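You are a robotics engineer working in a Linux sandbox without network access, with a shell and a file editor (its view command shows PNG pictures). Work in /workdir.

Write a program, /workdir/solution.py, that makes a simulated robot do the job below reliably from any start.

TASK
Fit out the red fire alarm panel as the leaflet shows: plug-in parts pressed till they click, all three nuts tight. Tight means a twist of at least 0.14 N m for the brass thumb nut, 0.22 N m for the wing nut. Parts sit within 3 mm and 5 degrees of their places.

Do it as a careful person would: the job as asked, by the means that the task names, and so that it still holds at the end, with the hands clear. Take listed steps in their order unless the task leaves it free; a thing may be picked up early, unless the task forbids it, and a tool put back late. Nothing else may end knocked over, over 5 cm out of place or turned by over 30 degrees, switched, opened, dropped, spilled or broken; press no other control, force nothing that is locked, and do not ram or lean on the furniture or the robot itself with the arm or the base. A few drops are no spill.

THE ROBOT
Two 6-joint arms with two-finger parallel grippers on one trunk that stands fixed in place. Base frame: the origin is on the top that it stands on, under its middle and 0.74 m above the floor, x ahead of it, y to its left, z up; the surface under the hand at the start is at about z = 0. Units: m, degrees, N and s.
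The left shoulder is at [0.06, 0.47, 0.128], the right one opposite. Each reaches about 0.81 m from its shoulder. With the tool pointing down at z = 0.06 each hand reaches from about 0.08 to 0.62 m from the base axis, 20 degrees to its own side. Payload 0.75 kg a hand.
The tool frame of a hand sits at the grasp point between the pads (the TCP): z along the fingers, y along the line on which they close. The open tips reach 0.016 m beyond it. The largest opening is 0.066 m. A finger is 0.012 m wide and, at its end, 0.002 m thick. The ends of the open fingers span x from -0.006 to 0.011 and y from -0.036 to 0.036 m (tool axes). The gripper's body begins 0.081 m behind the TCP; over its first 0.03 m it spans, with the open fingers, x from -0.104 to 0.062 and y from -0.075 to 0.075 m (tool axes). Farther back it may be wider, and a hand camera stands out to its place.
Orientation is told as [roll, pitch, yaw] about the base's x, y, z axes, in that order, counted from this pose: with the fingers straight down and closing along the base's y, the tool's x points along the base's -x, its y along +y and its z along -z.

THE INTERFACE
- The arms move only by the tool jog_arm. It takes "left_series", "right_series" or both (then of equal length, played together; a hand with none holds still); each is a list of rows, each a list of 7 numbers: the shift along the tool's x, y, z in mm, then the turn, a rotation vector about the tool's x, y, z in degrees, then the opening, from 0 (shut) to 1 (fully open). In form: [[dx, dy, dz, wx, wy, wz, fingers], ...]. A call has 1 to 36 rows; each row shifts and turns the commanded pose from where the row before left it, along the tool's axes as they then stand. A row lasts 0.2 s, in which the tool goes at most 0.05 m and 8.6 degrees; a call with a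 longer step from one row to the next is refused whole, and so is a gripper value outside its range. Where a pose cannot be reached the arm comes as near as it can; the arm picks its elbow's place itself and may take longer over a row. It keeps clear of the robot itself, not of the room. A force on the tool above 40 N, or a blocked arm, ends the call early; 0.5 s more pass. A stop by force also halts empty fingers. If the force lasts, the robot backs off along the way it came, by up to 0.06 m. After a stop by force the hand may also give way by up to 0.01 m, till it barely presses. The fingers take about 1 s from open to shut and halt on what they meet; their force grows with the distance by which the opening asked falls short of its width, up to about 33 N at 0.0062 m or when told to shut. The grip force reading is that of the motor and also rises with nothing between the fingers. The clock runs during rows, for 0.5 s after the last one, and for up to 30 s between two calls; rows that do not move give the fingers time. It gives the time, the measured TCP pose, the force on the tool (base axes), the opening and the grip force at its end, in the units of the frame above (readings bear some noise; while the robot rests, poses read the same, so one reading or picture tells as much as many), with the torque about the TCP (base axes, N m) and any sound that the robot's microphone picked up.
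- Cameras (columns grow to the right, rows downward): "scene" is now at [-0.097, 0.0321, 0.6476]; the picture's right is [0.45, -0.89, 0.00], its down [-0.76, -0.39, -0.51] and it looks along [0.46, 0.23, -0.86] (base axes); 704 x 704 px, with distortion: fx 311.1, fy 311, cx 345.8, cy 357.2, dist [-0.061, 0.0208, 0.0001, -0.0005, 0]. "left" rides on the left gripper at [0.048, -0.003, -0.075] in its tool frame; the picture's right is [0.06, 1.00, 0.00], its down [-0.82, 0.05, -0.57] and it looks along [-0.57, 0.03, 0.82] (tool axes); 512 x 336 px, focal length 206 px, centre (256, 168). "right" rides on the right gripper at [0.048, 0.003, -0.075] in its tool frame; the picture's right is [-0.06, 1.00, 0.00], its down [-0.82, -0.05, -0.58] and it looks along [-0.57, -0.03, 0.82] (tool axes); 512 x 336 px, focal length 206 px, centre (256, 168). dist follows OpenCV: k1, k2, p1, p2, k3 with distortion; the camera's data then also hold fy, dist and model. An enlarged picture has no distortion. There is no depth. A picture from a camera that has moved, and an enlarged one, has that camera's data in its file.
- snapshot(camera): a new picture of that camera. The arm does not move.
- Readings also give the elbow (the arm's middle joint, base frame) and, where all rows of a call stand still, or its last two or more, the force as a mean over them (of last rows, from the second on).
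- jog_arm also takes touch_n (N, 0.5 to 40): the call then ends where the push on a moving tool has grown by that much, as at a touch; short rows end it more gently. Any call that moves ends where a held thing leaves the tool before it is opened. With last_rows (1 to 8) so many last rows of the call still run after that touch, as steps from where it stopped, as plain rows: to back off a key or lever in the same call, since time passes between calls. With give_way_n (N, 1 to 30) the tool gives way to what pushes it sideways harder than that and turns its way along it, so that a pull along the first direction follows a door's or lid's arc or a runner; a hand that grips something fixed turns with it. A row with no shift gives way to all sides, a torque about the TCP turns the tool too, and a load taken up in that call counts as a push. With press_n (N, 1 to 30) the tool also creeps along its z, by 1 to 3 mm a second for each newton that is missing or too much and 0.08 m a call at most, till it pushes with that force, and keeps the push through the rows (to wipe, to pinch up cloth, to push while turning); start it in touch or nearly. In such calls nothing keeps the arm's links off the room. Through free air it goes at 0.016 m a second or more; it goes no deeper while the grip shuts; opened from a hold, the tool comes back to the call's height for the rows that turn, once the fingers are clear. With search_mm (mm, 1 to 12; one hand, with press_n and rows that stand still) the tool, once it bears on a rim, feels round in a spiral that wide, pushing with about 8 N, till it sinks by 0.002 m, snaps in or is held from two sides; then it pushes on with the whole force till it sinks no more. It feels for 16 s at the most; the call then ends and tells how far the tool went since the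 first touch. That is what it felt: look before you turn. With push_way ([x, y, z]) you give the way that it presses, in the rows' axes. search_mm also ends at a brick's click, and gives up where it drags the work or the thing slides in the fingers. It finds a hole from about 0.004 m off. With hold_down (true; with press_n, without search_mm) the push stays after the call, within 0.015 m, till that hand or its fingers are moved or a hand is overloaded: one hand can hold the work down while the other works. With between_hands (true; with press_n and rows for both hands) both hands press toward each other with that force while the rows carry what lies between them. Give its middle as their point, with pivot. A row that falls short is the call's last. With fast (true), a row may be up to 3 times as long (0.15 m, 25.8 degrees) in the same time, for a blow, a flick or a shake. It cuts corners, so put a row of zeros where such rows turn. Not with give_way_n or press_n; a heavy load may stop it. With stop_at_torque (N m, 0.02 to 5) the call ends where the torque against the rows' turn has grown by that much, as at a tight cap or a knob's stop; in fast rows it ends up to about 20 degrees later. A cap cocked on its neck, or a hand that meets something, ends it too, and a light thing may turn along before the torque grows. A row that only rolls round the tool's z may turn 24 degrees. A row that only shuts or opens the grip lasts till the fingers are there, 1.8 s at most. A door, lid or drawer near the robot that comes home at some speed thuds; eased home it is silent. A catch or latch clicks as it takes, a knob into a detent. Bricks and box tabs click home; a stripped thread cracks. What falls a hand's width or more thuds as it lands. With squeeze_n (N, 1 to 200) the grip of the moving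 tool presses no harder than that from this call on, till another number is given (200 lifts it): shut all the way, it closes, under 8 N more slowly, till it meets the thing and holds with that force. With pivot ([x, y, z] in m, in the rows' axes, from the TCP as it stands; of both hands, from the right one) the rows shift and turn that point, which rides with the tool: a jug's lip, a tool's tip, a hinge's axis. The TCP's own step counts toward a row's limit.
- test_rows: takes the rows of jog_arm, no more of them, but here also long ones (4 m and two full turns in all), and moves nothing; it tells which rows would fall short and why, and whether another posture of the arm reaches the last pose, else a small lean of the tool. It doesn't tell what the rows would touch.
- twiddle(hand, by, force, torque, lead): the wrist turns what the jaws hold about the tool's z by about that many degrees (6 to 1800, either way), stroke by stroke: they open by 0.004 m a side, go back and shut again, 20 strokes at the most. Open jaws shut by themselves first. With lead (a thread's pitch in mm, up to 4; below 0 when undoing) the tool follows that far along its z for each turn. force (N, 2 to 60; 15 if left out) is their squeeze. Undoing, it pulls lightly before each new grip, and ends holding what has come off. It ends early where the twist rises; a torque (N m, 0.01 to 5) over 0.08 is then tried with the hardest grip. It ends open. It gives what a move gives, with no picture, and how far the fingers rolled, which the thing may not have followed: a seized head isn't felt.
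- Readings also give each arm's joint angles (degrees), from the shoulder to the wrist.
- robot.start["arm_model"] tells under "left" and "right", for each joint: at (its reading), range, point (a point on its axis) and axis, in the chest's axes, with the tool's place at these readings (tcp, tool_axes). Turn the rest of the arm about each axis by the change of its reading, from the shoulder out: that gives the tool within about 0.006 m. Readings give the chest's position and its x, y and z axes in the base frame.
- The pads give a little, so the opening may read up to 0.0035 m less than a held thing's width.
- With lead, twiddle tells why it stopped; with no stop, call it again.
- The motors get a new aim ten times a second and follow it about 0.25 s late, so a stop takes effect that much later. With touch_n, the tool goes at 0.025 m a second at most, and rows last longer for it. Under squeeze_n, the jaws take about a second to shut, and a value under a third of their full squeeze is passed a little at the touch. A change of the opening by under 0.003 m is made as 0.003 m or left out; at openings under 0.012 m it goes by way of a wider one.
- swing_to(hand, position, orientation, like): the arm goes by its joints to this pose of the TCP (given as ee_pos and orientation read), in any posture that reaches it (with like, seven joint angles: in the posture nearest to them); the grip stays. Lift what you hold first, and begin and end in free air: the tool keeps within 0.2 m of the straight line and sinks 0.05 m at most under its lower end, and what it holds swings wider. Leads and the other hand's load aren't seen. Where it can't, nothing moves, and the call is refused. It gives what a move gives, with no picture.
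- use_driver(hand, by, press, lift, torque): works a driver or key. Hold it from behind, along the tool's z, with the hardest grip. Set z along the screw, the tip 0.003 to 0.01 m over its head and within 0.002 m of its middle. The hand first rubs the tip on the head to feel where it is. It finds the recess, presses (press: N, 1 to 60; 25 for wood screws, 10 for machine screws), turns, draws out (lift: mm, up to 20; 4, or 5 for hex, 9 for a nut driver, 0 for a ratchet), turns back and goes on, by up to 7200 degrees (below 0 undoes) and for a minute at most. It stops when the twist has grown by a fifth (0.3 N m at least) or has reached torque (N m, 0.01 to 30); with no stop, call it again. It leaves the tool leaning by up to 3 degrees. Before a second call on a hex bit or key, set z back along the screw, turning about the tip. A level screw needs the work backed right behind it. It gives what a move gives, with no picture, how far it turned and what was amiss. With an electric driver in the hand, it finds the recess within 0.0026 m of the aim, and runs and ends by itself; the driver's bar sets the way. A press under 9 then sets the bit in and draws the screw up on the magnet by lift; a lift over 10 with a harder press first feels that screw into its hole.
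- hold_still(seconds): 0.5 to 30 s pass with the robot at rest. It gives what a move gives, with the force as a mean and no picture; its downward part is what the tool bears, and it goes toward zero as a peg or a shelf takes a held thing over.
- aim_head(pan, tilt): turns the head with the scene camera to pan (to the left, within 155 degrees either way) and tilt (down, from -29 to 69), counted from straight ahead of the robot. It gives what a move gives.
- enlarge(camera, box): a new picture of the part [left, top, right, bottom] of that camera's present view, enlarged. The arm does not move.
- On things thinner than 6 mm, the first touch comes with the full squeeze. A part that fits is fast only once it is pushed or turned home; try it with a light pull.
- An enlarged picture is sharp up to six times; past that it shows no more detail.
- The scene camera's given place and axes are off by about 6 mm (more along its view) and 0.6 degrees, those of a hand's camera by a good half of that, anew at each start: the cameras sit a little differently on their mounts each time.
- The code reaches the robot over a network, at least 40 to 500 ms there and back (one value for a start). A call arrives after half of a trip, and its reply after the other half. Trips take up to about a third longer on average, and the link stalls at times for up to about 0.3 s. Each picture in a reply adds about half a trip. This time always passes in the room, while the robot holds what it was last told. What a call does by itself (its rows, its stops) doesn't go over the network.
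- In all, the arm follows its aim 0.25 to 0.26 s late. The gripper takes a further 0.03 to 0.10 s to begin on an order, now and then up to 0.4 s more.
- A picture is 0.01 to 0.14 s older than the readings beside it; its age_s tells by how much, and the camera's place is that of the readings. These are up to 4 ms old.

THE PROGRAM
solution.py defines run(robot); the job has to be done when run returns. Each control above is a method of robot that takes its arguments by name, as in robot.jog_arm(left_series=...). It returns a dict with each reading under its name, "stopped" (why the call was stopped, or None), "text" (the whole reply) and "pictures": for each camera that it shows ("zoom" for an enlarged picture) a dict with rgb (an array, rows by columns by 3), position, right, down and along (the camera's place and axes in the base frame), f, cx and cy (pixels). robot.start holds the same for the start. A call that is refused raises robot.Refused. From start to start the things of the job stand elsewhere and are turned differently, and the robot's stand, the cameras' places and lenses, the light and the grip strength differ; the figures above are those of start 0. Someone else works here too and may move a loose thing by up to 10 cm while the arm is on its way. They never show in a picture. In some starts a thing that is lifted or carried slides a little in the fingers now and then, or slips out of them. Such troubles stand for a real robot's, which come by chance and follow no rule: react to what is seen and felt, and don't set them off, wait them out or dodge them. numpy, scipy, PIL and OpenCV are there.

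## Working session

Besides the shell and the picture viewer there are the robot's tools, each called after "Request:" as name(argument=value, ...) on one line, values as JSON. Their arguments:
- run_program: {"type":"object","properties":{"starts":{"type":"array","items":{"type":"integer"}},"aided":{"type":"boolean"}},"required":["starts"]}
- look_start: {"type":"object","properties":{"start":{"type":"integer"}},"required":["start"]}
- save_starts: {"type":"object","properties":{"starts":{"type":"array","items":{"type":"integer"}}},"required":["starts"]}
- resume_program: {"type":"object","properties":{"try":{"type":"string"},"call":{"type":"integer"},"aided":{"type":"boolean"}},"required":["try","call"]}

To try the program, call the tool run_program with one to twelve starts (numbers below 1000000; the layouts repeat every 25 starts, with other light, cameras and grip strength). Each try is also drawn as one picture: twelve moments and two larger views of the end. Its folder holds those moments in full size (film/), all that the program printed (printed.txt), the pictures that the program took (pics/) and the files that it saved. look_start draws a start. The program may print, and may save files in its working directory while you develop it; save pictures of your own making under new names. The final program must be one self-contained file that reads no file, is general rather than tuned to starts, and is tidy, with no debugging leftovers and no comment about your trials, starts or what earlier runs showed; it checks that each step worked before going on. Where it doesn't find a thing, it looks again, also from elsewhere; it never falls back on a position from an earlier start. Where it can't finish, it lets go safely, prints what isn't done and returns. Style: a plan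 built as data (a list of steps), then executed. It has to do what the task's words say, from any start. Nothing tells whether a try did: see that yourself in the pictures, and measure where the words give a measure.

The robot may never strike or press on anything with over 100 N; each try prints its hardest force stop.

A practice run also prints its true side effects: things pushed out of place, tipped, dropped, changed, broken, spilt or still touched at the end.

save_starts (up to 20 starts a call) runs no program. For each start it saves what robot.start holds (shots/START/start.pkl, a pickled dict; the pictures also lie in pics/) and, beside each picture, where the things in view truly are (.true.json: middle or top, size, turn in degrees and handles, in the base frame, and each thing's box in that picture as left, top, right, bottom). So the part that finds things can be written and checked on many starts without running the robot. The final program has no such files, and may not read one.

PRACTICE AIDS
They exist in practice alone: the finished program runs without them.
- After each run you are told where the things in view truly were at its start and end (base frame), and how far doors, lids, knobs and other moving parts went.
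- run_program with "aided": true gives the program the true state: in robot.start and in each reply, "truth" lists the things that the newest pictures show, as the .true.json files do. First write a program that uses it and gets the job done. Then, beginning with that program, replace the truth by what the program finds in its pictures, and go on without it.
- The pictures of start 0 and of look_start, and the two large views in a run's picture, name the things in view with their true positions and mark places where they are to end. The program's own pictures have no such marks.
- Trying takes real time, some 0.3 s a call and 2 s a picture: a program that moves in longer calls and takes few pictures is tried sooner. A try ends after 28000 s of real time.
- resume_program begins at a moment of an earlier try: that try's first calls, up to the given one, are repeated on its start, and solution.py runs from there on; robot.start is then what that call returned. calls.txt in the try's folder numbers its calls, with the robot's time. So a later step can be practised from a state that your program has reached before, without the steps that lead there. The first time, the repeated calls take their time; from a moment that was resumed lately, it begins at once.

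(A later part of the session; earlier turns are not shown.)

Request:
run_program(starts=[75,76,77,78,79,80,81,82,83,84,85,86])

```text
start 75: the program ran to its end; ended at 2275 s after 1550 calls; force stops 0; side effects: none; picture: runs/025_start75/film.png
truly, at the start (base frame, m): red panel case middle [0.341, 0.292, 0.042], turned -89.0 degrees; main circuit board middle [0.233, 0.691, 0.028], turned -173.0 degrees; standby battery middle [0.483, 0.623, 0.031], turned -10.0 degrees; standby battery middle [0.517, 0.556, 0.031], turned -175.0 degrees; power supply middle [0.405, 0.517, 0.023], turned 86.0 degrees; yellow battery strap middle [0.492, 0.301, 0.006], turned -94.0 degrees; orange terminal plug middle [0.37, -0.095, 0.013], turned 48.0 degrees; blue terminal plug middle [0.502, 0.175, 0.007], turned 25.0 degrees; yellow terminal plug middle [0.136, 0.18, 0.007], turned -18.0 degrees; white terminal plug middle [0.211, 0.02, 0.013], turned -11.0 degrees; blue zone card middle [0.42, 0.063, 0.026], turned -90.0 degrees; blue zone card middle [0.42, 0.011, 0.026], turned -90.0 degrees; grey relay middle [0.275, 0.037, 0.014], turned 6.0 degrees; grey relay middle [0.419, -0.055, 0.014], turned -125.0 degrees; red fuse carrier middle [0.335, 0.099, 0.009], turned -27.0 degrees; red fuse carrier middle [0.347, -0.166, 0.005], turned -9.0 degrees
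truly, at the end (base frame, m): red panel case middle [0.339, 0.293, 0.042], turned -88.0 degrees; main circuit board middle [0.381, 0.315, 0.03], turned -88.0 degrees; standby battery middle [0.274, 0.378, 0.037], turned -88.0 degrees; standby battery middle [0.277, 0.268, 0.037], turned 92.0 degrees; power supply middle [0.394, 0.177, 0.029], turned -88.0 degrees; yellow battery strap middle [0.276, 0.323, 0.065], turned 92.0 degrees; orange terminal plug middle [0.415, 0.373, 0.029], turned -89.0 degrees; blue terminal plug middle [0.416, 0.335, 0.029], turned -88.0 degrees; yellow terminal plug middle [0.417, 0.297, 0.029], turned -88.0 degrees; white terminal plug middle [0.418, 0.259, 0.029], turned -88.0 degrees; blue zone card middle [0.37, 0.39, 0.038], turned -88.0 degrees; blue zone card middle [0.371, 0.356, 0.038], turned 91.0 degrees; grey relay middle [0.384, 0.273, 0.03], turned -88.0 degrees; grey relay middle [0.385, 0.241, 0.03], turned 92.0 degrees; red fuse carrier middle [0.345, 0.29, 0.029], turned -89.0 degrees; red fuse carrier middle [0.344, 0.326, 0.028], turned -89.0 degrees
Mishap: the left arm was stopped: stopped in row 6 (left hand): the held thing left the tool; the commanded pose is now the measured one.
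cpu 219 s, 289 MB

start 76: the program ran to its end; ended at 2172 s after 1456 calls; force stops 0; side effects: none; picture: runs/025_start76/film.png
truly, at the start (base frame, m): red panel case middle [0.35, 0.03, 0.042], turned -90.0 degrees; main circuit board middle [0.175, 0.295, 0.024], turned -7.0 degrees; standby battery middle [0.421, 0.315, 0.031], turned 150.0 degrees; standby battery middle [0.437, 0.43, 0.031], turned 62.0 degrees; power supply middle [0.614, 0.333, 0.023], turned 4.0 degrees; yellow battery strap middle [0.204, -0.071, 0.006], turned -94.0 degrees; orange terminal plug middle [0.488, -0.323, 0.01], turned 1.0 degrees; blue terminal plug middle [0.122, 0.052, 0.007], turned 51.0 degrees; yellow terminal plug middle [0.13, -0.12, 0.007], turned -16.0 degrees; white terminal plug middle [0.465, -0.267, 0.013], turned -43.0 degrees; blue zone card middle [0.42, -0.187, 0.026], turned -90.0 degrees; blue zone card middle [0.42, -0.239, 0.026], turned -90.0 degrees; grey relay middle [0.148, -0.049, 0.008], turned 99.0 degrees; grey relay middle [0.184, -0.395, 0.008], turned -97.0 degrees; red fuse carrier middle [0.532, -0.233, 0.005], turned -18.0 degrees; red fuse carrier middle [0.467, -0.214, 0.011], turned -117.0 degrees
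truly, at the end (base frame, m): red panel case middle [0.348, 0.03, 0.042], turned -90.0 degrees; main circuit board middle [0.39, 0.05, 0.03], turned -89.0 degrees; standby battery middle [0.285, 0.117, 0.037], turned 90.0 degrees; standby battery middle [0.286, 0.007, 0.037], turned 91.0 degrees; power supply middle [0.401, -0.087, 0.029], turned -89.0 degrees; yellow battery strap middle [0.286, 0.061, 0.065], turned -90.0 degrees; orange terminal plug middle [0.426, 0.108, 0.029], turned -90.0 degrees; blue terminal plug middle [0.426, 0.07, 0.029], turned -90.0 degrees; yellow terminal plug middle [0.427, 0.032, 0.029], turned -90.0 degrees; white terminal plug middle [0.427, -0.006, 0.029], turned -90.0 degrees; blue zone card middle [0.382, 0.092, 0.038], turned -89.0 degrees; blue zone card middle [0.382, 0.126, 0.038], turned -90.0 degrees; grey relay middle [0.393, 0.008, 0.03], turned 91.0 degrees; grey relay middle [0.393, -0.024, 0.03], turned -90.0 degrees; red fuse carrier middle [0.355, 0.026, 0.029], turned 91.0 degrees; red fuse carrier middle [0.354, 0.062, 0.028], turned 91.0 degrees
cpu 220 s, 290 MB

start 77: the program ran to its end; ended at 2733 s after 1626 calls; force stops 0; side effects: none; picture: runs/025_start77/film.png
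truly, at the start (base frame, m): red panel case middle [0.336, 0.189, 0.042], turned -92.0 degrees; main circuit board middle [0.252, 0.566, 0.027], turned -93.0 degrees; standby battery middle [0.46, 0.545, 0.031], turned 85.0 degrees; standby battery middle [0.389, 0.448, 0.031], turned -96.0 degrees; power supply middle [0.163, 0.221, 0.023], turned -8.0 degrees; yellow battery strap middle [0.495, 0.218, 0.006], turned -88.0 degrees; orange terminal plug middle [0.51, -0.068, 0.007], turned 88.0 degrees; blue terminal plug middle [0.126, -0.152, 0.012], turned -138.0 degrees; yellow terminal plug middle [0.225, -0.096, 0.013], turned -63.0 degrees; white terminal plug middle [0.166, 0.094, 0.007], turned -169.0 degrees; blue zone card middle [0.342, -0.034, 0.026], turned -91.0 degrees; blue zone card middle [0.341, -0.086, 0.026], turned -91.0 degrees; grey relay middle [0.444, -0.077, 0.008], turned -15.0 degrees; grey relay middle [0.489, 0.094, 0.008], turned -36.0 degrees; red fuse carrier middle [0.489, 0.035, 0.005], turned -74.0 degrees; red fuse carrier middle [0.25, -0.052, 0.011], turned -17.0 degrees
truly, at the end (base frame, m): red panel case middle [0.334, 0.19, 0.042], turned -92.0 degrees; main circuit board middle [0.377, 0.209, 0.03], turned -92.0 degrees; standby battery middle [0.271, 0.169, 0.037], turned 88.0 degrees; standby battery middle [0.274, 0.279, 0.037], turned -92.0 degrees; power supply middle [0.383, 0.07, 0.029], turned -92.0 degrees; yellow battery strap middle [0.273, 0.224, 0.065], turned -92.0 degrees; orange terminal plug middle [0.415, 0.265, 0.029], turned -92.0 degrees; blue terminal plug middle [0.414, 0.227, 0.029], turned -92.0 degrees; yellow terminal plug middle [0.413, 0.189, 0.029], turned -92.0 degrees; white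 terminal plug middle [0.412, 0.151, 0.029], turned -92.0 degrees; blue zone card middle [0.372, 0.286, 0.038], turned -92.0 degrees; blue zone card middle [0.371, 0.252, 0.038], turned 88.0 degrees; grey relay middle [0.378, 0.167, 0.03], turned -91.0 degrees; grey relay middle [0.377, 0.135, 0.03], turned -92.0 degrees; red fuse carrier middle [0.341, 0.186, 0.028], turned 89.0 degrees; red fuse carrier middle [0.342, 0.222, 0.028], turned 88.0 degrees
Mishap: the power supply is not where it was.
cpu 230 s, 285 MB

start 78: the program ran to its end; ended at 2097 s after 1474 calls; force stops 0; side effects: none; picture: runs/025_start78/film.png
truly, at the start (base frame, m): red panel case middle [0.35, 0.13, 0.042], turned -90.0 degrees; main circuit board middle [0.296, 0.536, 0.028], turned 74.0 degrees; standby battery middle [0.577, 0.454, 0.031], turned -15.0 degrees; standby battery middle [0.443, 0.61, 0.031], turned 15.0 degrees; power supply middle [0.114, 0.315, 0.023], turned -152.0 degrees; yellow battery strap middle [0.505, 0.13, 0.006], turned -90.0 degrees; orange terminal plug middle [0.49, -0.26, 0.008], turned 79.0 degrees; blue terminal plug middle [0.148, -0.118, 0.007], turned 155.0 degrees; yellow terminal plug middle [0.195, -0.34, 0.007], turned 170.0 degrees; white terminal plug middle [0.354, -0.174, 0.013], turned -177.0 degrees; blue zone card middle [0.42, -0.087, 0.026], turned -90.0 degrees; blue zone card middle [0.42, -0.139, 0.026], turned -90.0 degrees; grey relay middle [0.346, -0.143, 0.014], turned 168.0 degrees; grey relay middle [0.155, -0.001, 0.008], turned -3.0 degrees; red fuse carrier middle [0.218, -0.062, 0.011], turned -155.0 degrees; red fuse carrier middle [0.305, -0.139, 0.011], turned 91.0 degrees
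truly, at the end (base frame, m): red panel case middle [0.35, 0.13, 0.042], turned -90.0 degrees; main circuit board middle [0.393, 0.149, 0.03], turned -90.0 degrees; standby battery middle [0.288, 0.216, 0.037], turned 90.0 degrees; standby battery middle [0.287, 0.107, 0.037], turned -90.0 degrees; power supply middle [0.402, 0.013, 0.029], turned 90.0 degrees; yellow battery strap middle [0.288, 0.163, 0.065], turned 89.0 degrees; orange terminal plug middle [0.429, 0.206, 0.029], turned -90.0 degrees; blue terminal plug middle [0.429, 0.168, 0.029], turned -90.0 degrees; yellow terminal plug middle [0.43, 0.13, 0.029], turned -90.0 degrees; white terminal plug middle [0.43, 0.092, 0.029], turned -90.0 degrees; blue zone card middle [0.385, 0.225, 0.038], turned -89.0 degrees; blue zone card middle [0.385, 0.191, 0.038], turned -90.0 degrees; grey relay middle [0.396, 0.107, 0.03], turned -89.0 degrees; grey relay middle [0.396, 0.075, 0.03], turned -90.0 degrees; red fuse carrier middle [0.357, 0.125, 0.028], turned 90.0 degrees; red fuse carrier middle [0.357, 0.161, 0.028], turned 90.0 degrees
cpu 202 s, 292 MB

start 79: the program ran to its end; ended at 2271 s after 1692 calls; force stops 0; side effects: none; picture: runs/025_start79/film.png
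truly, at the start (base frame, m): red panel case middle [0.35, -0.02, 0.042], turned -90.0 degrees; main circuit board middle [0.068, 0.238, 0.023], turned -168.0 degrees; standby battery middle [0.576, 0.309, 0.031], turned -113.0 degrees; standby battery middle [0.463, 0.353, 0.031], turned 53.0 degrees; power supply middle [0.301, 0.368, 0.023], turned -142.0 degrees; yellow battery strap middle [0.498, 0.041, 0.006], turned -91.0 degrees; orange terminal plug middle [0.127, -0.149, 0.007], turned -26.0 degrees; blue terminal plug middle [0.47, -0.231, 0.013], turned -90.0 degrees; yellow terminal plug middle [0.376, -0.378, 0.013], turned -58.0 degrees; white terminal plug middle [0.275, -0.487, 0.007], turned -118.0 degrees; blue zone card middle [0.42, -0.237, 0.026], turned -90.0 degrees; blue zone card middle [0.42, -0.289, 0.026], turned -90.0 degrees; grey relay middle [0.34, -0.507, 0.008], turned 94.0 degrees; grey relay middle [0.334, -0.46, 0.008], turned -95.0 degrees; red fuse carrier middle [0.167, -0.069, 0.005], turned -38.0 degrees; red fuse carrier middle [0.526, -0.319, 0.005], turned 35.0 degrees
truly, at the end (base frame, m): red panel case middle [0.348, -0.019, 0.042], turned -89.0 degrees; main circuit board middle [0.39, 0.003, 0.03], turned -89.0 degrees; standby battery middle [0.285, -0.043, 0.037], turned 91.0 degrees; standby battery middle [0.284, 0.068, 0.037], turned -89.0 degrees; power supply middle [0.401, -0.136, 0.029], turned -89.0 degrees; yellow battery strap middle [0.284, 0.011, 0.065], turned -90.0 degrees; orange terminal plug middle [0.425, 0.06, 0.029], turned -89.0 degrees; blue terminal plug middle [0.426, 0.022, 0.029], turned -89.0 degrees; yellow terminal plug middle [0.426, -0.016, 0.029], turned -89.0 degrees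; white terminal plug middle [0.427, -0.054, 0.029], turned -89.0 degrees; blue zone card middle [0.381, 0.078, 0.038], turned 90.0 degrees; blue zone card middle [0.381, 0.044, 0.038], turned -89.0 degrees; grey relay middle [0.393, -0.071, 0.03], turned 91.0 degrees; grey relay middle [0.393, -0.039, 0.03], turned -89.0 degrees; red fuse carrier middle [0.354, -0.022, 0.028], turned 91.0 degrees; red fuse carrier middle [0.354, 0.014, 0.028], turned -89.0 degrees
Mishap: the battery is not in its seat.
Mishap: the battery is not where it was.
Mishap: the battery is not where it was.
Mishap: the battery is not where it was.
Mishap: the battery is not where it was.
Mishap: the battery is not where it was.
Mishap: the battery is not where it was.
Mishap: the battery is not where it was.
FAILED 17
cpu 264 s, 290 MB

start 80: the program ran to its end; ended at 2946 s after 1703 calls; force stops 1, the hardest at 40 N; side effects: none; picture: runs/025_start80/film.png
truly, at the start (base frame, m): red panel case middle [0.343, -0.008, 0.042], turned -90.0 degrees; main circuit board middle [0.158, 0.296, 0.024], turned -11.0 degrees; standby battery middle [0.501, 0.345, 0.031], turned 179.0 degrees; standby battery middle [0.49, 0.183, 0.031], turned -88.0 degrees; power supply middle [0.382, 0.336, 0.023], turned 170.0 degrees; yellow battery strap middle [0.501, -0.068, 0.006], turned -90.0 degrees; orange terminal plug middle [0.287, -0.251, 0.013], turned -75.0 degrees; blue terminal plug middle [0.462, -0.24, 0.013], turned 81.0 degrees; yellow terminal plug middle [0.148, -0.079, 0.007], turned -89.0 degrees; white terminal plug middle [0.321, -0.48, 0.007], turned -123.0 degrees; blue zone card middle [0.42, -0.237, 0.026], turned -90.0 degrees; blue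 zone card middle [0.42, -0.289, 0.026], turned -90.0 degrees; grey relay middle [0.105, -0.087, 0.008], turned -19.0 degrees; grey relay middle [0.213, -0.34, 0.014], turned 177.0 degrees; red fuse carrier middle [0.533, -0.301, 0.005], turned 154.0 degrees; red fuse carrier middle [0.165, -0.324, 0.005], turned -43.0 degrees
truly, at the end (base frame, m): red panel case middle [0.341, -0.007, 0.042], turned -90.0 degrees; main circuit board middle [0.383, 0.014, 0.03], turned -90.0 degrees; standby battery middle [0.278, 0.079, 0.037], turned 90.0 degrees; standby battery middle [0.278, -0.03, 0.037], turned -90.0 degrees; power supply middle [0.393, -0.125, 0.029], turned 90.0 degrees; yellow battery strap middle [0.278, 0.024, 0.065], turned -90.0 degrees; orange terminal plug middle [0.419, 0.071, 0.029], turned -90.0 degrees; blue terminal plug middle [0.419, 0.033, 0.029], turned -90.0 degrees; yellow terminal plug middle [0.419, -0.005, 0.029], turned -90.0 degrees; white terminal plug middle [0.419, -0.043, 0.029], turned -90.0 degrees; blue zone card middle [0.375, 0.09, 0.038], turned 89.0 degrees; blue zone card middle [0.375, 0.056, 0.038], turned -90.0 degrees; grey relay middle [0.385, -0.028, 0.03], turned -90.0 degrees; grey relay middle [0.385, -0.06, 0.03], turned 90.0 degrees; red fuse carrier middle [0.347, 0.026, 0.028], turned 90.0 degrees; red fuse carrier middle [0.347, -0.01, 0.028], turned -90.0 degrees
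Mishap: the yellow plug went awry in its socket.
cpu 293 s, 288 MB

start 81: the program ran to its end; ended at 2654 s after 1729 calls; force stops 0; side effects: none; picture: runs/025_start81/film.png
truly, at the start (base frame, m): red panel case middle [0.35, -0.02, 0.042], turned -90.0 degrees; main circuit board middle [0.223, 0.291, 0.029], turned -118.0 degrees; standby battery middle [0.405, 0.402, 0.031], turned -25.0 degrees; standby battery middle [0.583, 0.344, 0.031], turned 25.0 degrees; power supply middle [0.391, 0.223, 0.023], turned 102.0 degrees; yellow battery strap middle [0.548, 0.249, 0.006], turned 173.0 degrees; orange terminal plug middle [0.421, -0.388, 0.013], turned 114.0 degrees; blue terminal plug middle [0.427, -0.322, 0.013], turned -42.0 degrees; yellow terminal plug middle [0.136, -0.312, 0.007], turned 44.0 degrees; white terminal plug middle [0.641, -0.395, 0.007], turned 158.0 degrees; blue zone card middle [0.42, -0.237, 0.026], turned -90.0 degrees; blue zone card middle [0.42, -0.289, 0.026], turned -90.0 degrees; grey relay middle [0.182, 0.053, 0.008], turned 57.0 degrees; grey relay middle [0.466, -0.473, 0.008], turned -135.0 degrees; red fuse carrier middle [0.437, -0.203, 0.009], turned -177.0 degrees; red fuse carrier middle [0.175, -0.098, 0.005], turned 110.0 degrees
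truly, at the end (base frame, m): red panel case middle [0.349, -0.02, 0.042], turned -90.0 degrees; main circuit board middle [0.392, 0.0, 0.03], turned -90.0 degrees; standby battery middle [0.287, 0.067, 0.037], turned -90.0 degrees; standby battery middle [0.287, -0.043, 0.037], turned -90.0 degrees; power supply middle [0.401, -0.139, 0.029], turned 90.0 degrees; yellow battery strap middle [0.286, 0.011, 0.065], turned 90.0 degrees; orange terminal plug middle [0.428, 0.057, 0.029], turned -90.0 degrees; blue terminal plug middle [0.428, 0.019, 0.029], turned -90.0 degrees; yellow terminal plug middle [0.428, -0.019, 0.029], turned -90.0 degrees; white terminal plug middle [0.428, -0.057, 0.029], turned -90.0 degrees; blue zone card middle [0.384, 0.076, 0.038], turned 89.0 degrees; blue zone card middle [0.384, 0.042, 0.038], turned -90.0 degrees; grey relay middle [0.394, -0.074, 0.03], turned -90.0 degrees; grey relay middle [0.394, -0.042, 0.03], turned -90.0 degrees; red fuse carrier middle [0.356, 0.013, 0.029], turned -90.0 degrees; red fuse carrier middle [0.356, -0.024, 0.028], turned 90.0 degrees
Mishap: the fingers missed the display.
Mishap: the display is not where it was.
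Mishap: the battery is not in its seat.
Mishap: the battery is not where it was.
Mishap: the battery is not where it was.
Mishap: the battery is not where it was.
Mishap: the fingers missed the battery.
Mishap: the battery is not where it was.
Mishap: the battery is not where it was.
Mishap: the battery is not where it was.
FAILED 17
cpu 267 s, 292 MB

start 82: the program ran to its end; ended at 2554 s after 1549 calls; force stops 0; side effects: none; picture: runs/025_start82/film.png
truly, at the start (base frame, m): red panel case middle [0.34, 0.285, 0.042], turned -94.0 degrees; main circuit board middle [0.188, 0.654, 0.029], turned 55.0 degrees; standby battery middle [0.436, 0.607, 0.031], turned -14.0 degrees; standby battery middle [0.466, 0.68, 0.031], turned 154.0 degrees; power supply middle [0.382, 0.528, 0.023], turned -74.0 degrees; yellow battery strap middle [0.501, 0.299, 0.006], turned -87.0 degrees; orange terminal plug middle [0.392, -0.122, 0.013], turned -59.0 degrees; blue terminal plug middle [0.366, 0.063, 0.013], turned -83.0 degrees; yellow terminal plug middle [0.501, 0.064, 0.007], turned 18.0 degrees; white terminal plug middle [0.347, -0.101, 0.013], turned 54.0 degrees; blue zone card middle [0.415, 0.044, 0.026], turned -90.0 degrees; blue zone card middle [0.415, -0.008, 0.026], turned -90.0 degrees; grey relay middle [0.456, 0.079, 0.012], turned 90.0 degrees; grey relay middle [0.142, 0.173, 0.008], turned -92.0 degrees; red fuse carrier middle [0.11, 0.088, 0.005], turned -12.0 degrees; red fuse carrier middle [0.125, 0.231, 0.005], turned -87.0 degrees
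truly, at the end (base frame, m): red panel case middle [0.336, 0.287, 0.042], turned -93.0 degrees; main circuit board middle [0.38, 0.304, 0.03], turned -93.0 degrees; standby battery middle [0.272, 0.268, 0.037], turned -93.0 degrees; standby battery middle [0.279, 0.377, 0.037], turned 87.0 degrees; power supply middle [0.381, 0.167, 0.029], turned 87.0 degrees; yellow battery strap middle [0.275, 0.323, 0.065], turned 86.0 degrees; orange terminal plug middle [0.419, 0.359, 0.029], turned -93.0 degrees; blue terminal plug middle [0.417, 0.321, 0.029], turned -93.0 degrees; yellow terminal plug middle [0.415, 0.283, 0.029], turned -93.0 degrees; white terminal plug middle [0.413, 0.245, 0.029], turned -93.0 degrees; blue zone card middle [0.376, 0.38, 0.038], turned -93.0 degrees; blue zone card middle [0.374, 0.346, 0.038], turned 87.0 degrees; grey relay middle [0.378, 0.23, 0.03], turned -93.0 degrees; grey relay middle [0.38, 0.262, 0.03], turned 87.0 degrees; red fuse carrier middle [0.345, 0.317, 0.028], turned 87.0 degrees; red fuse carrier middle [0.343, 0.282, 0.028], turned 88.0 degrees
Mishap: the relay is not where it was.
Mishap: the relay is not where it was.
Mishap: the relay is not where it was.
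cpu 197 s, 297 MB

start 83: the program ran to its end; ended at 2199 s after 1491 calls; force stops 2, the hardest at 41 N; side effects: none; picture: runs/025_start83/film.png
truly, at the start (base frame, m): red panel case middle [0.211, 0.195, 0.042], turned -85.0 degrees; main circuit board middle [0.384, 0.564, 0.014], turned 76.0 degrees; standby battery middle [0.398, 0.383, 0.031], turned 108.0 degrees; standby battery middle [0.579, 0.499, 0.031], turned 66.0 degrees; power supply middle [0.427, 0.203, 0.023], turned 7.0 degrees; yellow battery strap middle [0.497, 0.137, 0.006], turned -90.0 degrees; orange terminal plug middle [0.128, -0.041, 0.007], turned 124.0 degrees; blue terminal plug middle [0.459, 0.025, 0.007], turned -14.0 degrees; yellow terminal plug middle [0.417, -0.265, 0.007], turned 159.0 degrees; white terminal plug middle [0.119, -0.19, 0.007], turned -46.0 degrees; blue zone card middle [0.42, -0.037, 0.026], turned -90.0 degrees; blue zone card middle [0.42, -0.089, 0.026], turned -90.0 degrees; grey relay middle [0.522, -0.264, 0.008], turned -74.0 degrees; grey relay middle [0.265, 0.006, 0.011], turned 90.0 degrees; red fuse carrier middle [0.266, -0.105, 0.011], turned 82.0 degrees; red fuse carrier middle [0.168, 0.004, 0.005], turned -89.0 degrees
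truly, at the end (base frame, m): red panel case middle [0.209, 0.196, 0.042], turned -85.0 degrees; main circuit board middle [0.249, 0.221, 0.03], turned -85.0 degrees; standby battery middle [0.139, 0.276, 0.037], turned 95.0 degrees; standby battery middle [0.149, 0.167, 0.037], turned -84.0 degrees; power supply middle [0.273, 0.083, 0.029], turned -84.0 degrees; yellow battery strap middle [0.144, 0.223, 0.065], turned -85.0 degrees; orange terminal plug middle [0.28, 0.281, 0.029], turned -85.0 degrees; blue terminal plug middle [0.283, 0.243, 0.029], turned -85.0 degrees; yellow terminal plug middle [0.287, 0.205, 0.029], turned -84.0 degrees; white terminal plug middle [0.29, 0.167, 0.029], turned -85.0 degrees; blue zone card middle [0.234, 0.296, 0.038], turned 95.0 degrees; blue zone card middle [0.237, 0.262, 0.038], turned 95.0 degrees; grey relay middle [0.255, 0.179, 0.03], turned -84.0 degrees; grey relay middle [0.258, 0.147, 0.03], turned 96.0 degrees; red fuse carrier middle [0.212, 0.229, 0.028], turned -84.0 degrees; red fuse carrier middle [0.216, 0.193, 0.028], turned -85.0 degrees
Mishap: the blue plug did not click.
Mishap: the blue plug did not click.
Mishap: the blue plug is stuck in its socket.
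Mishap: the left arm was stopped: stopped in row 6 (left hand): the held thing left the tool; the commanded pose is now the measured one.
cpu 187 s, 290 MB

start 84: the program ran to its end; ended at 2357 s after 1507 calls; force stops 0; side effects: none; picture: runs/025_start84/film.png
truly, at the start (base frame, m): red panel case middle [0.336, 0.285, 0.042], turned -95.0 degrees; main circuit board middle [0.224, 0.711, 0.026], turned 53.0 degrees; standby battery middle [0.435, 0.687, 0.031], turned 85.0 degrees; standby battery middle [0.522, 0.589, 0.031], turned 103.0 degrees; power supply middle [0.449, 0.555, 0.023], turned -1.0 degrees; yellow battery strap middle [0.505, 0.28, 0.006], turned -90.0 degrees; orange terminal plug middle [0.449, -0.019, 0.013], turned -30.0 degrees; blue terminal plug middle [0.283, 0.053, 0.013], turned -152.0 degrees; yellow terminal plug middle [0.445, -0.162, 0.007], turned -111.0 degrees; white terminal plug middle [0.16, 0.065, 0.007], turned 78.0 degrees; blue zone card middle [0.42, 0.063, 0.026], turned -90.0 degrees; blue zone card middle [0.42, 0.011, 0.026], turned -90.0 degrees; grey relay middle [0.102, 0.321, 0.008], turned 51.0 degrees; grey relay middle [0.598, 0.034, 0.008], turned -102.0 degrees; red fuse carrier middle [0.402, -0.15, 0.005], turned 105.0 degrees; red fuse carrier middle [0.537, -0.01, 0.005], turned -6.0 degrees
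truly, at the end (base frame, m): red panel case middle [0.333, 0.287, 0.042], turned -94.0 degrees; main circuit board middle [0.377, 0.304, 0.03], turned -94.0 degrees; standby battery middle [0.269, 0.269, 0.037], turned 86.0 degrees; standby battery middle [0.277, 0.379, 0.037], turned -94.0 degrees; power supply middle [0.376, 0.166, 0.029], turned -94.0 degrees; yellow battery strap middle [0.273, 0.324, 0.065], turned -94.0 degrees; orange terminal plug middle [0.417, 0.358, 0.029], turned -94.0 degrees; blue terminal plug middle [0.414, 0.32, 0.029], turned -94.0 degrees; yellow terminal plug middle [0.411, 0.282, 0.029], turned -95.0 degrees; white terminal plug middle [0.409, 0.245, 0.029], turned -94.0 degrees; blue zone card middle [0.374, 0.38, 0.039], turned -95.0 degrees; blue zone card middle [0.372, 0.347, 0.038], turned 85.0 degrees; grey relay middle [0.376, 0.262, 0.03], turned -94.0 degrees; grey relay middle [0.373, 0.23, 0.03], turned 86.0 degrees; red fuse carrier middle [0.339, 0.283, 0.028], turned -94.0 degrees; red fuse carrier middle [0.342, 0.319, 0.028], turned 86.0 degrees
Mishap: the display is not where it was.
cpu 198 s, 292 MB

start 85: the program ran to its end; ended at 2141 s after 1407 calls; force stops 0; side effects: none; picture: runs/025_start85/film.png
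truly, at the start (base frame, m): red panel case middle [0.334, -0.01, 0.042], turned -88.0 degrees; main circuit board middle [0.275, 0.333, 0.029], turned -92.0 degrees; standby battery middle [0.153, 0.284, 0.031], turned 132.0 degrees; standby battery middle [0.525, 0.401, 0.031], turned -41.0 degrees; power supply middle [0.403, 0.207, 0.023], turned 105.0 degrees; yellow battery strap middle [0.497, 0.058, 0.006], turned -83.0 degrees; orange terminal plug middle [0.285, -0.215, 0.013], turned 31.0 degrees; blue terminal plug middle [0.331, -0.407, 0.018], turned -78.0 degrees; yellow terminal plug middle [0.106, -0.102, 0.007], turned -122.0 degrees; white terminal plug middle [0.347, -0.471, 0.007], turned 124.0 degrees; blue zone card middle [0.42, -0.237, 0.026], turned -90.0 degrees; blue zone card middle [0.42, -0.289, 0.026], turned -90.0 degrees; grey relay middle [0.174, -0.009, 0.008], turned 169.0 degrees; grey relay middle [0.308, -0.42, 0.014], turned -87.0 degrees; red fuse carrier middle [0.049, -0.18, 0.005], turned 58.0 degrees; red fuse carrier middle [0.065, -0.318, 0.005], turned -155.0 degrees
truly, at the end (base frame, m): red panel case middle [0.33, -0.009, 0.042], turned -87.0 degrees; main circuit board middle [0.372, 0.012, 0.03], turned -87.0 degrees; standby battery middle [0.269, -0.036, 0.037], turned -88.0 degrees; standby battery middle [0.263, 0.075, 0.037], turned -87.0 degrees; power supply middle [0.387, -0.125, 0.029], turned -87.0 degrees; yellow battery strap middle [0.266, 0.02, 0.065], turned -87.0 degrees; orange terminal plug middle [0.405, 0.071, 0.029], turned -87.0 degrees; blue terminal plug middle [0.407, 0.033, 0.029], turned -87.0 degrees; yellow terminal plug middle [0.409, -0.005, 0.029], turned -87.0 degrees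; white terminal plug middle [0.411, -0.043, 0.029], turned -87.0 degrees; blue zone card middle [0.36, 0.088, 0.038], turned 94.0 degrees; blue zone card middle [0.362, 0.054, 0.038], turned -88.0 degrees; grey relay middle [0.376, -0.029, 0.03], turned -87.0 degrees; grey relay middle [0.378, -0.061, 0.03], turned 93.0 degrees; red fuse carrier middle [0.335, 0.023, 0.028], turned -87.0 degrees; red fuse carrier middle [0.337, -0.013, 0.028], turned 93.0 degrees
cpu 203 s, 288 MB

start 86: the program ran to its end; ended at 2233 s after 1549 calls; force stops 0; side effects: none; picture: runs/025_start86/film.png
truly, at the start (base frame, m): red panel case middle [0.35, 0.03, 0.042], turned -90.0 degrees; main circuit board middle [0.252, 0.321, 0.029], turned 151.0 degrees; standby battery middle [0.522, 0.315, 0.031], turned -68.0 degrees; standby battery middle [0.423, 0.512, 0.031], turned 67.0 degrees; power supply middle [0.144, 0.057, 0.023], turned 173.0 degrees; yellow battery strap middle [0.499, -0.018, 0.006], turned -95.0 degrees; orange terminal plug middle [0.159, -0.212, 0.007], turned 33.0 degrees; blue terminal plug middle [0.562, -0.264, 0.007], turned 132.0 degrees; yellow terminal plug middle [0.32, -0.229, 0.013], turned -103.0 degrees; white terminal plug middle [0.465, -0.409, 0.007], turned 101.0 degrees; blue zone card middle [0.42, -0.187, 0.026], turned -90.0 degrees; blue zone card middle [0.42, -0.239, 0.026], turned -90.0 degrees; grey relay middle [0.459, -0.356, 0.014], turned 21.0 degrees; grey relay middle [0.142, -0.276, 0.008], turned 104.0 degrees; red fuse carrier middle [0.199, 0.008, 0.005], turned -21.0 degrees; red fuse carrier middle [0.139, -0.128, 0.005], turned -29.0 degrees
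truly, at the end (base frame, m): red panel case middle [0.346, 0.031, 0.042], turned -89.0 degrees; main circuit board middle [0.388, 0.053, 0.03], turned -89.0 degrees; standby battery middle [0.285, 0.007, 0.037], turned -89.0 degrees; standby battery middle [0.282, 0.117, 0.037], turned -89.0 degrees; power supply middle [0.4, -0.086, 0.029], turned 91.0 degrees; yellow battery strap middle [0.284, 0.063, 0.065], turned -89.0 degrees; orange terminal plug middle [0.423, 0.11, 0.029], turned -89.0 degrees; blue terminal plug middle [0.424, 0.072, 0.029], turned -89.0 degrees; yellow terminal plug middle [0.425, 0.034, 0.029], turned -89.0 degrees; white terminal plug middle [0.425, -0.004, 0.029], turned -89.0 degrees; blue zone card middle [0.38, 0.095, 0.038], turned -90.0 degrees; blue zone card middle [0.379, 0.129, 0.038], turned -88.0 degrees; grey relay middle [0.392, -0.021, 0.03], turned -89.0 degrees; grey relay middle [0.391, 0.011, 0.03], turned -89.0 degrees; red fuse carrier middle [0.353, 0.028, 0.028], turned 91.0 degrees; red fuse carrier middle [0.352, 0.064, 0.029], turned 91.0 degrees
cpu 274 s, 294 MB
```

```bash
cd /workdir && for s in 79 81; do echo == $s; awk '/^STEP 17/{f=1} /^STEP 18/{f=0} f' runs/025_start$s/trace.txt | grep -v "swing\| n=" | cut -c1-220 | head -50; done
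```

```text
== 79
STEP 17 battery 0.01678s
 route battery l seat  cost 1.2 w=25 cpu 189
 * examine
  sight #252 [0.65, 0.64, 0.65, 0.63] [ 0.8 -2.1  1.3  0.3  0.4 -0.1] at [583.7 306.9  31.1] low -0.1
 route battery l seat  cost 1.1 w=25 cpu 189
 * pick
  sight #253 [0.82, 0.82, 0.82, 0.78] [-0.2  0.1  0.  -0.2  0.1  0.1] at [583.5 307.   31.2] low 0.1
  sight #254 [0.75, 0.71] [-0.3 -0.1  0.1  0.   0.  -0.1] at [583.2 306.9  31.3] low 0.2
   grip 0 -> 24.5 32.0 moved [-0.1 -0.3 -0.1 -0.  -0.1  0.1] 
  held #255 [0.81] [ 0.1 -0.  -0.7 -0.  -0.  -0.1] o=24.5
 route battery l seat  cost 0.2 w=25 cpu 190
 * insert
  held #256 [0.67] [-0.1  0.   0.1 -0.1 -0.1  0. ] o=24.5
  panel #256 [(0.73, 158), (0.7, 57)] [-0.2 -0.5 -0.2 -0.  -0.   0.1]
  held #257 [0.67] [ 0.1  0.  -0.1 -0.1  0.1  0.1] o=24.5
  panel #257 [(0.71, 237), (0.67, 68)] [-0.3  0.3  0.1 -0.1 -0.  -0. ]
  held #258 [0.59] [ 0.3 -0.   0.4  0.  -0.   0. ] o=24.5
  entered h -1.2 tilt 15
  let go [-0.3  0.  -1.2 -0.1 -0.   0. ]
   grip 32 -> 31.5 0.0 moved [-0.  -0.2  0.3 -0.  -0.  -0.1] 
  panel #259 [(0.72, 182), (0.73, 76)] [ 0.   0.4 -0.2  0.  -0.  -0.1]
TROUBLE the battery is not in its seat #259 [0.69]
 * recover
 route battery r seat  cost 0.6 w=25 cpu 191
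 * examine
TROUBLE the battery is not where it was #261 [0.32, 0.31, 0.47, 0.65]
 * recover
 * survey
 survey #271 missing []
 route battery l seat  cost 1.9 w=25 cpu 198
 * examine
TROUBLE the battery is not where it was #273 [0.42, 0.44, 0.48, 0.49]
 * recover
 * survey
 survey #283 missing []
 route battery r station  cost 22.1 w=62 cpu 206
 * examine
TROUBLE the battery is not where it was #285 [0.38, 0.26, 0.24, 0.35]
 * recover
 * survey
 survey #295 missing []
 route battery r station  cost 22.1 w=62 cpu 214
 * examine
TROUBLE the battery is not where it was #297 [0.43, 0.42, 0.45, 0.3]
 * recover
 * survey
 survey #307 missing []
 route battery r station  cost 21.8 w=62 cpu 222
 * examine
TROUBLE the battery is not where it was #309 [0.4, 0.37, 0.39, 0.34]
== 81
STEP 17 battery 0.01951s
 route battery l seat  cost 0.9 w=25 cpu 197
 * examine
  sight #268 [0.64, 0.64, 0.64, 0.62] [-3.4 -2.   0.2  0.4  0.3 -0. ] at [578.4 349.8  31. ] low -0.2
 route battery l seat  cost 0.8 w=25 cpu 197
 * pick
  sight #269 [0.86, 0.86, 0.86, 0.86] [-0.9  0.1 -0.  -0.1  0.2  0.2] at [577.6 349.9  31. ] low -0.0
  sight #270 [0.79, 0.78] [ 0.1 -0.1 -0.1 -0.   0.  -0. ] at [577.7 349.8  30.9] low -0.1
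   grip 0 -> 24.7 30.0 moved [-0.1  0.2 -0.4  0.1  0.   0. ] 
  held #271 [0.8] [-0.3  0.1  0.5  0.1  0.1  0.1] o=24.7
 route battery l seat  cost 0.2 w=25 cpu 198
 * insert
  held #272 [0.73] [-0.   0.1  0.  -0.1 -0.   0.1] o=24.7
  panel #272 [(0.78, 79), (0.0, 0)] [ 0.4  0.3 -0.1  0.  -0.  -0. ]
  held #273 [0.74] [ 0.1  0.   0.1  0.   0.1 -0. ] o=24.7
  panel #273 [(0.78, 128), (0.0, 0)] [ 0.   0.3 -0.2  0.  -0.   0. ]
  held #274 [0.68] [ 0.3 -0.1  0.1  0.1  0.5 -0. ] o=24.7
  entered h -0.7 tilt 15
  let go [-0.8  0.2 -0.7  0.5  0.1  0. ]
   grip 32 -> 31.7 0.1 moved [-0.4  0.5  0.1  0.2  0.1 -0. ] 
  panel #275 [(0.77, 141), (0.77, 51)] [ 0.2 -0.4 -0.1  0.  -0.   0.1]
TROUBLE the battery is not in its seat #275 [0.75]
 * recover
 route battery r seat  cost 0.6 w=25 cpu 199
 * examine
TROUBLE the battery is not where it was #277 [0.19, 0.35, 0.19, 0.68]
 * recover
 * survey
 survey #287 missing []
 route battery r station  cost 22.1 w=62 cpu 211
 * examine
TROUBLE the battery is not where it was #289 [0.32, 0.3, 0.34, 0.32]
 * recover
 * survey
 survey #299 missing []
 route battery l station  cost 25.0 w=62 cpu 221
 * examine
TROUBLE the battery is not where it was #301 [0.24, 0.38, 0.23, 0.17]
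 * recover
 * survey
 survey #311 missing []
 route battery l station  cost 20.3 w=62 cpu 226
 * examine
  sight #313 [0.05, 0.14, 0.14, 0.54, 0.32, 0.32, 0.54, 0.09, 0.11, 0.3, 0.37, 0.32, 0.46, 0.41, 0.47, 0.52] [ 11.3  35.    8.3  14.3 -34.4  80.9] at [265.3 272.6  16.4] low 3.8
   marks None [ 0. -9.  0. -9.] 
 route battery l station  cost 22.4 w=62 cpu 228
 * pick
  sight #314 [0.56, 0.61, 0.62, 0.4] [-7.6 12.3 -4.5 -1.4  0.5  1.5] at [257.7 284.9  11.9] low -2.1
   marks [ 0. -9.  0. -9.] [  0. -11.   0. -16.] 
 route battery l station  cost 21.4 w=62 cpu 229
```

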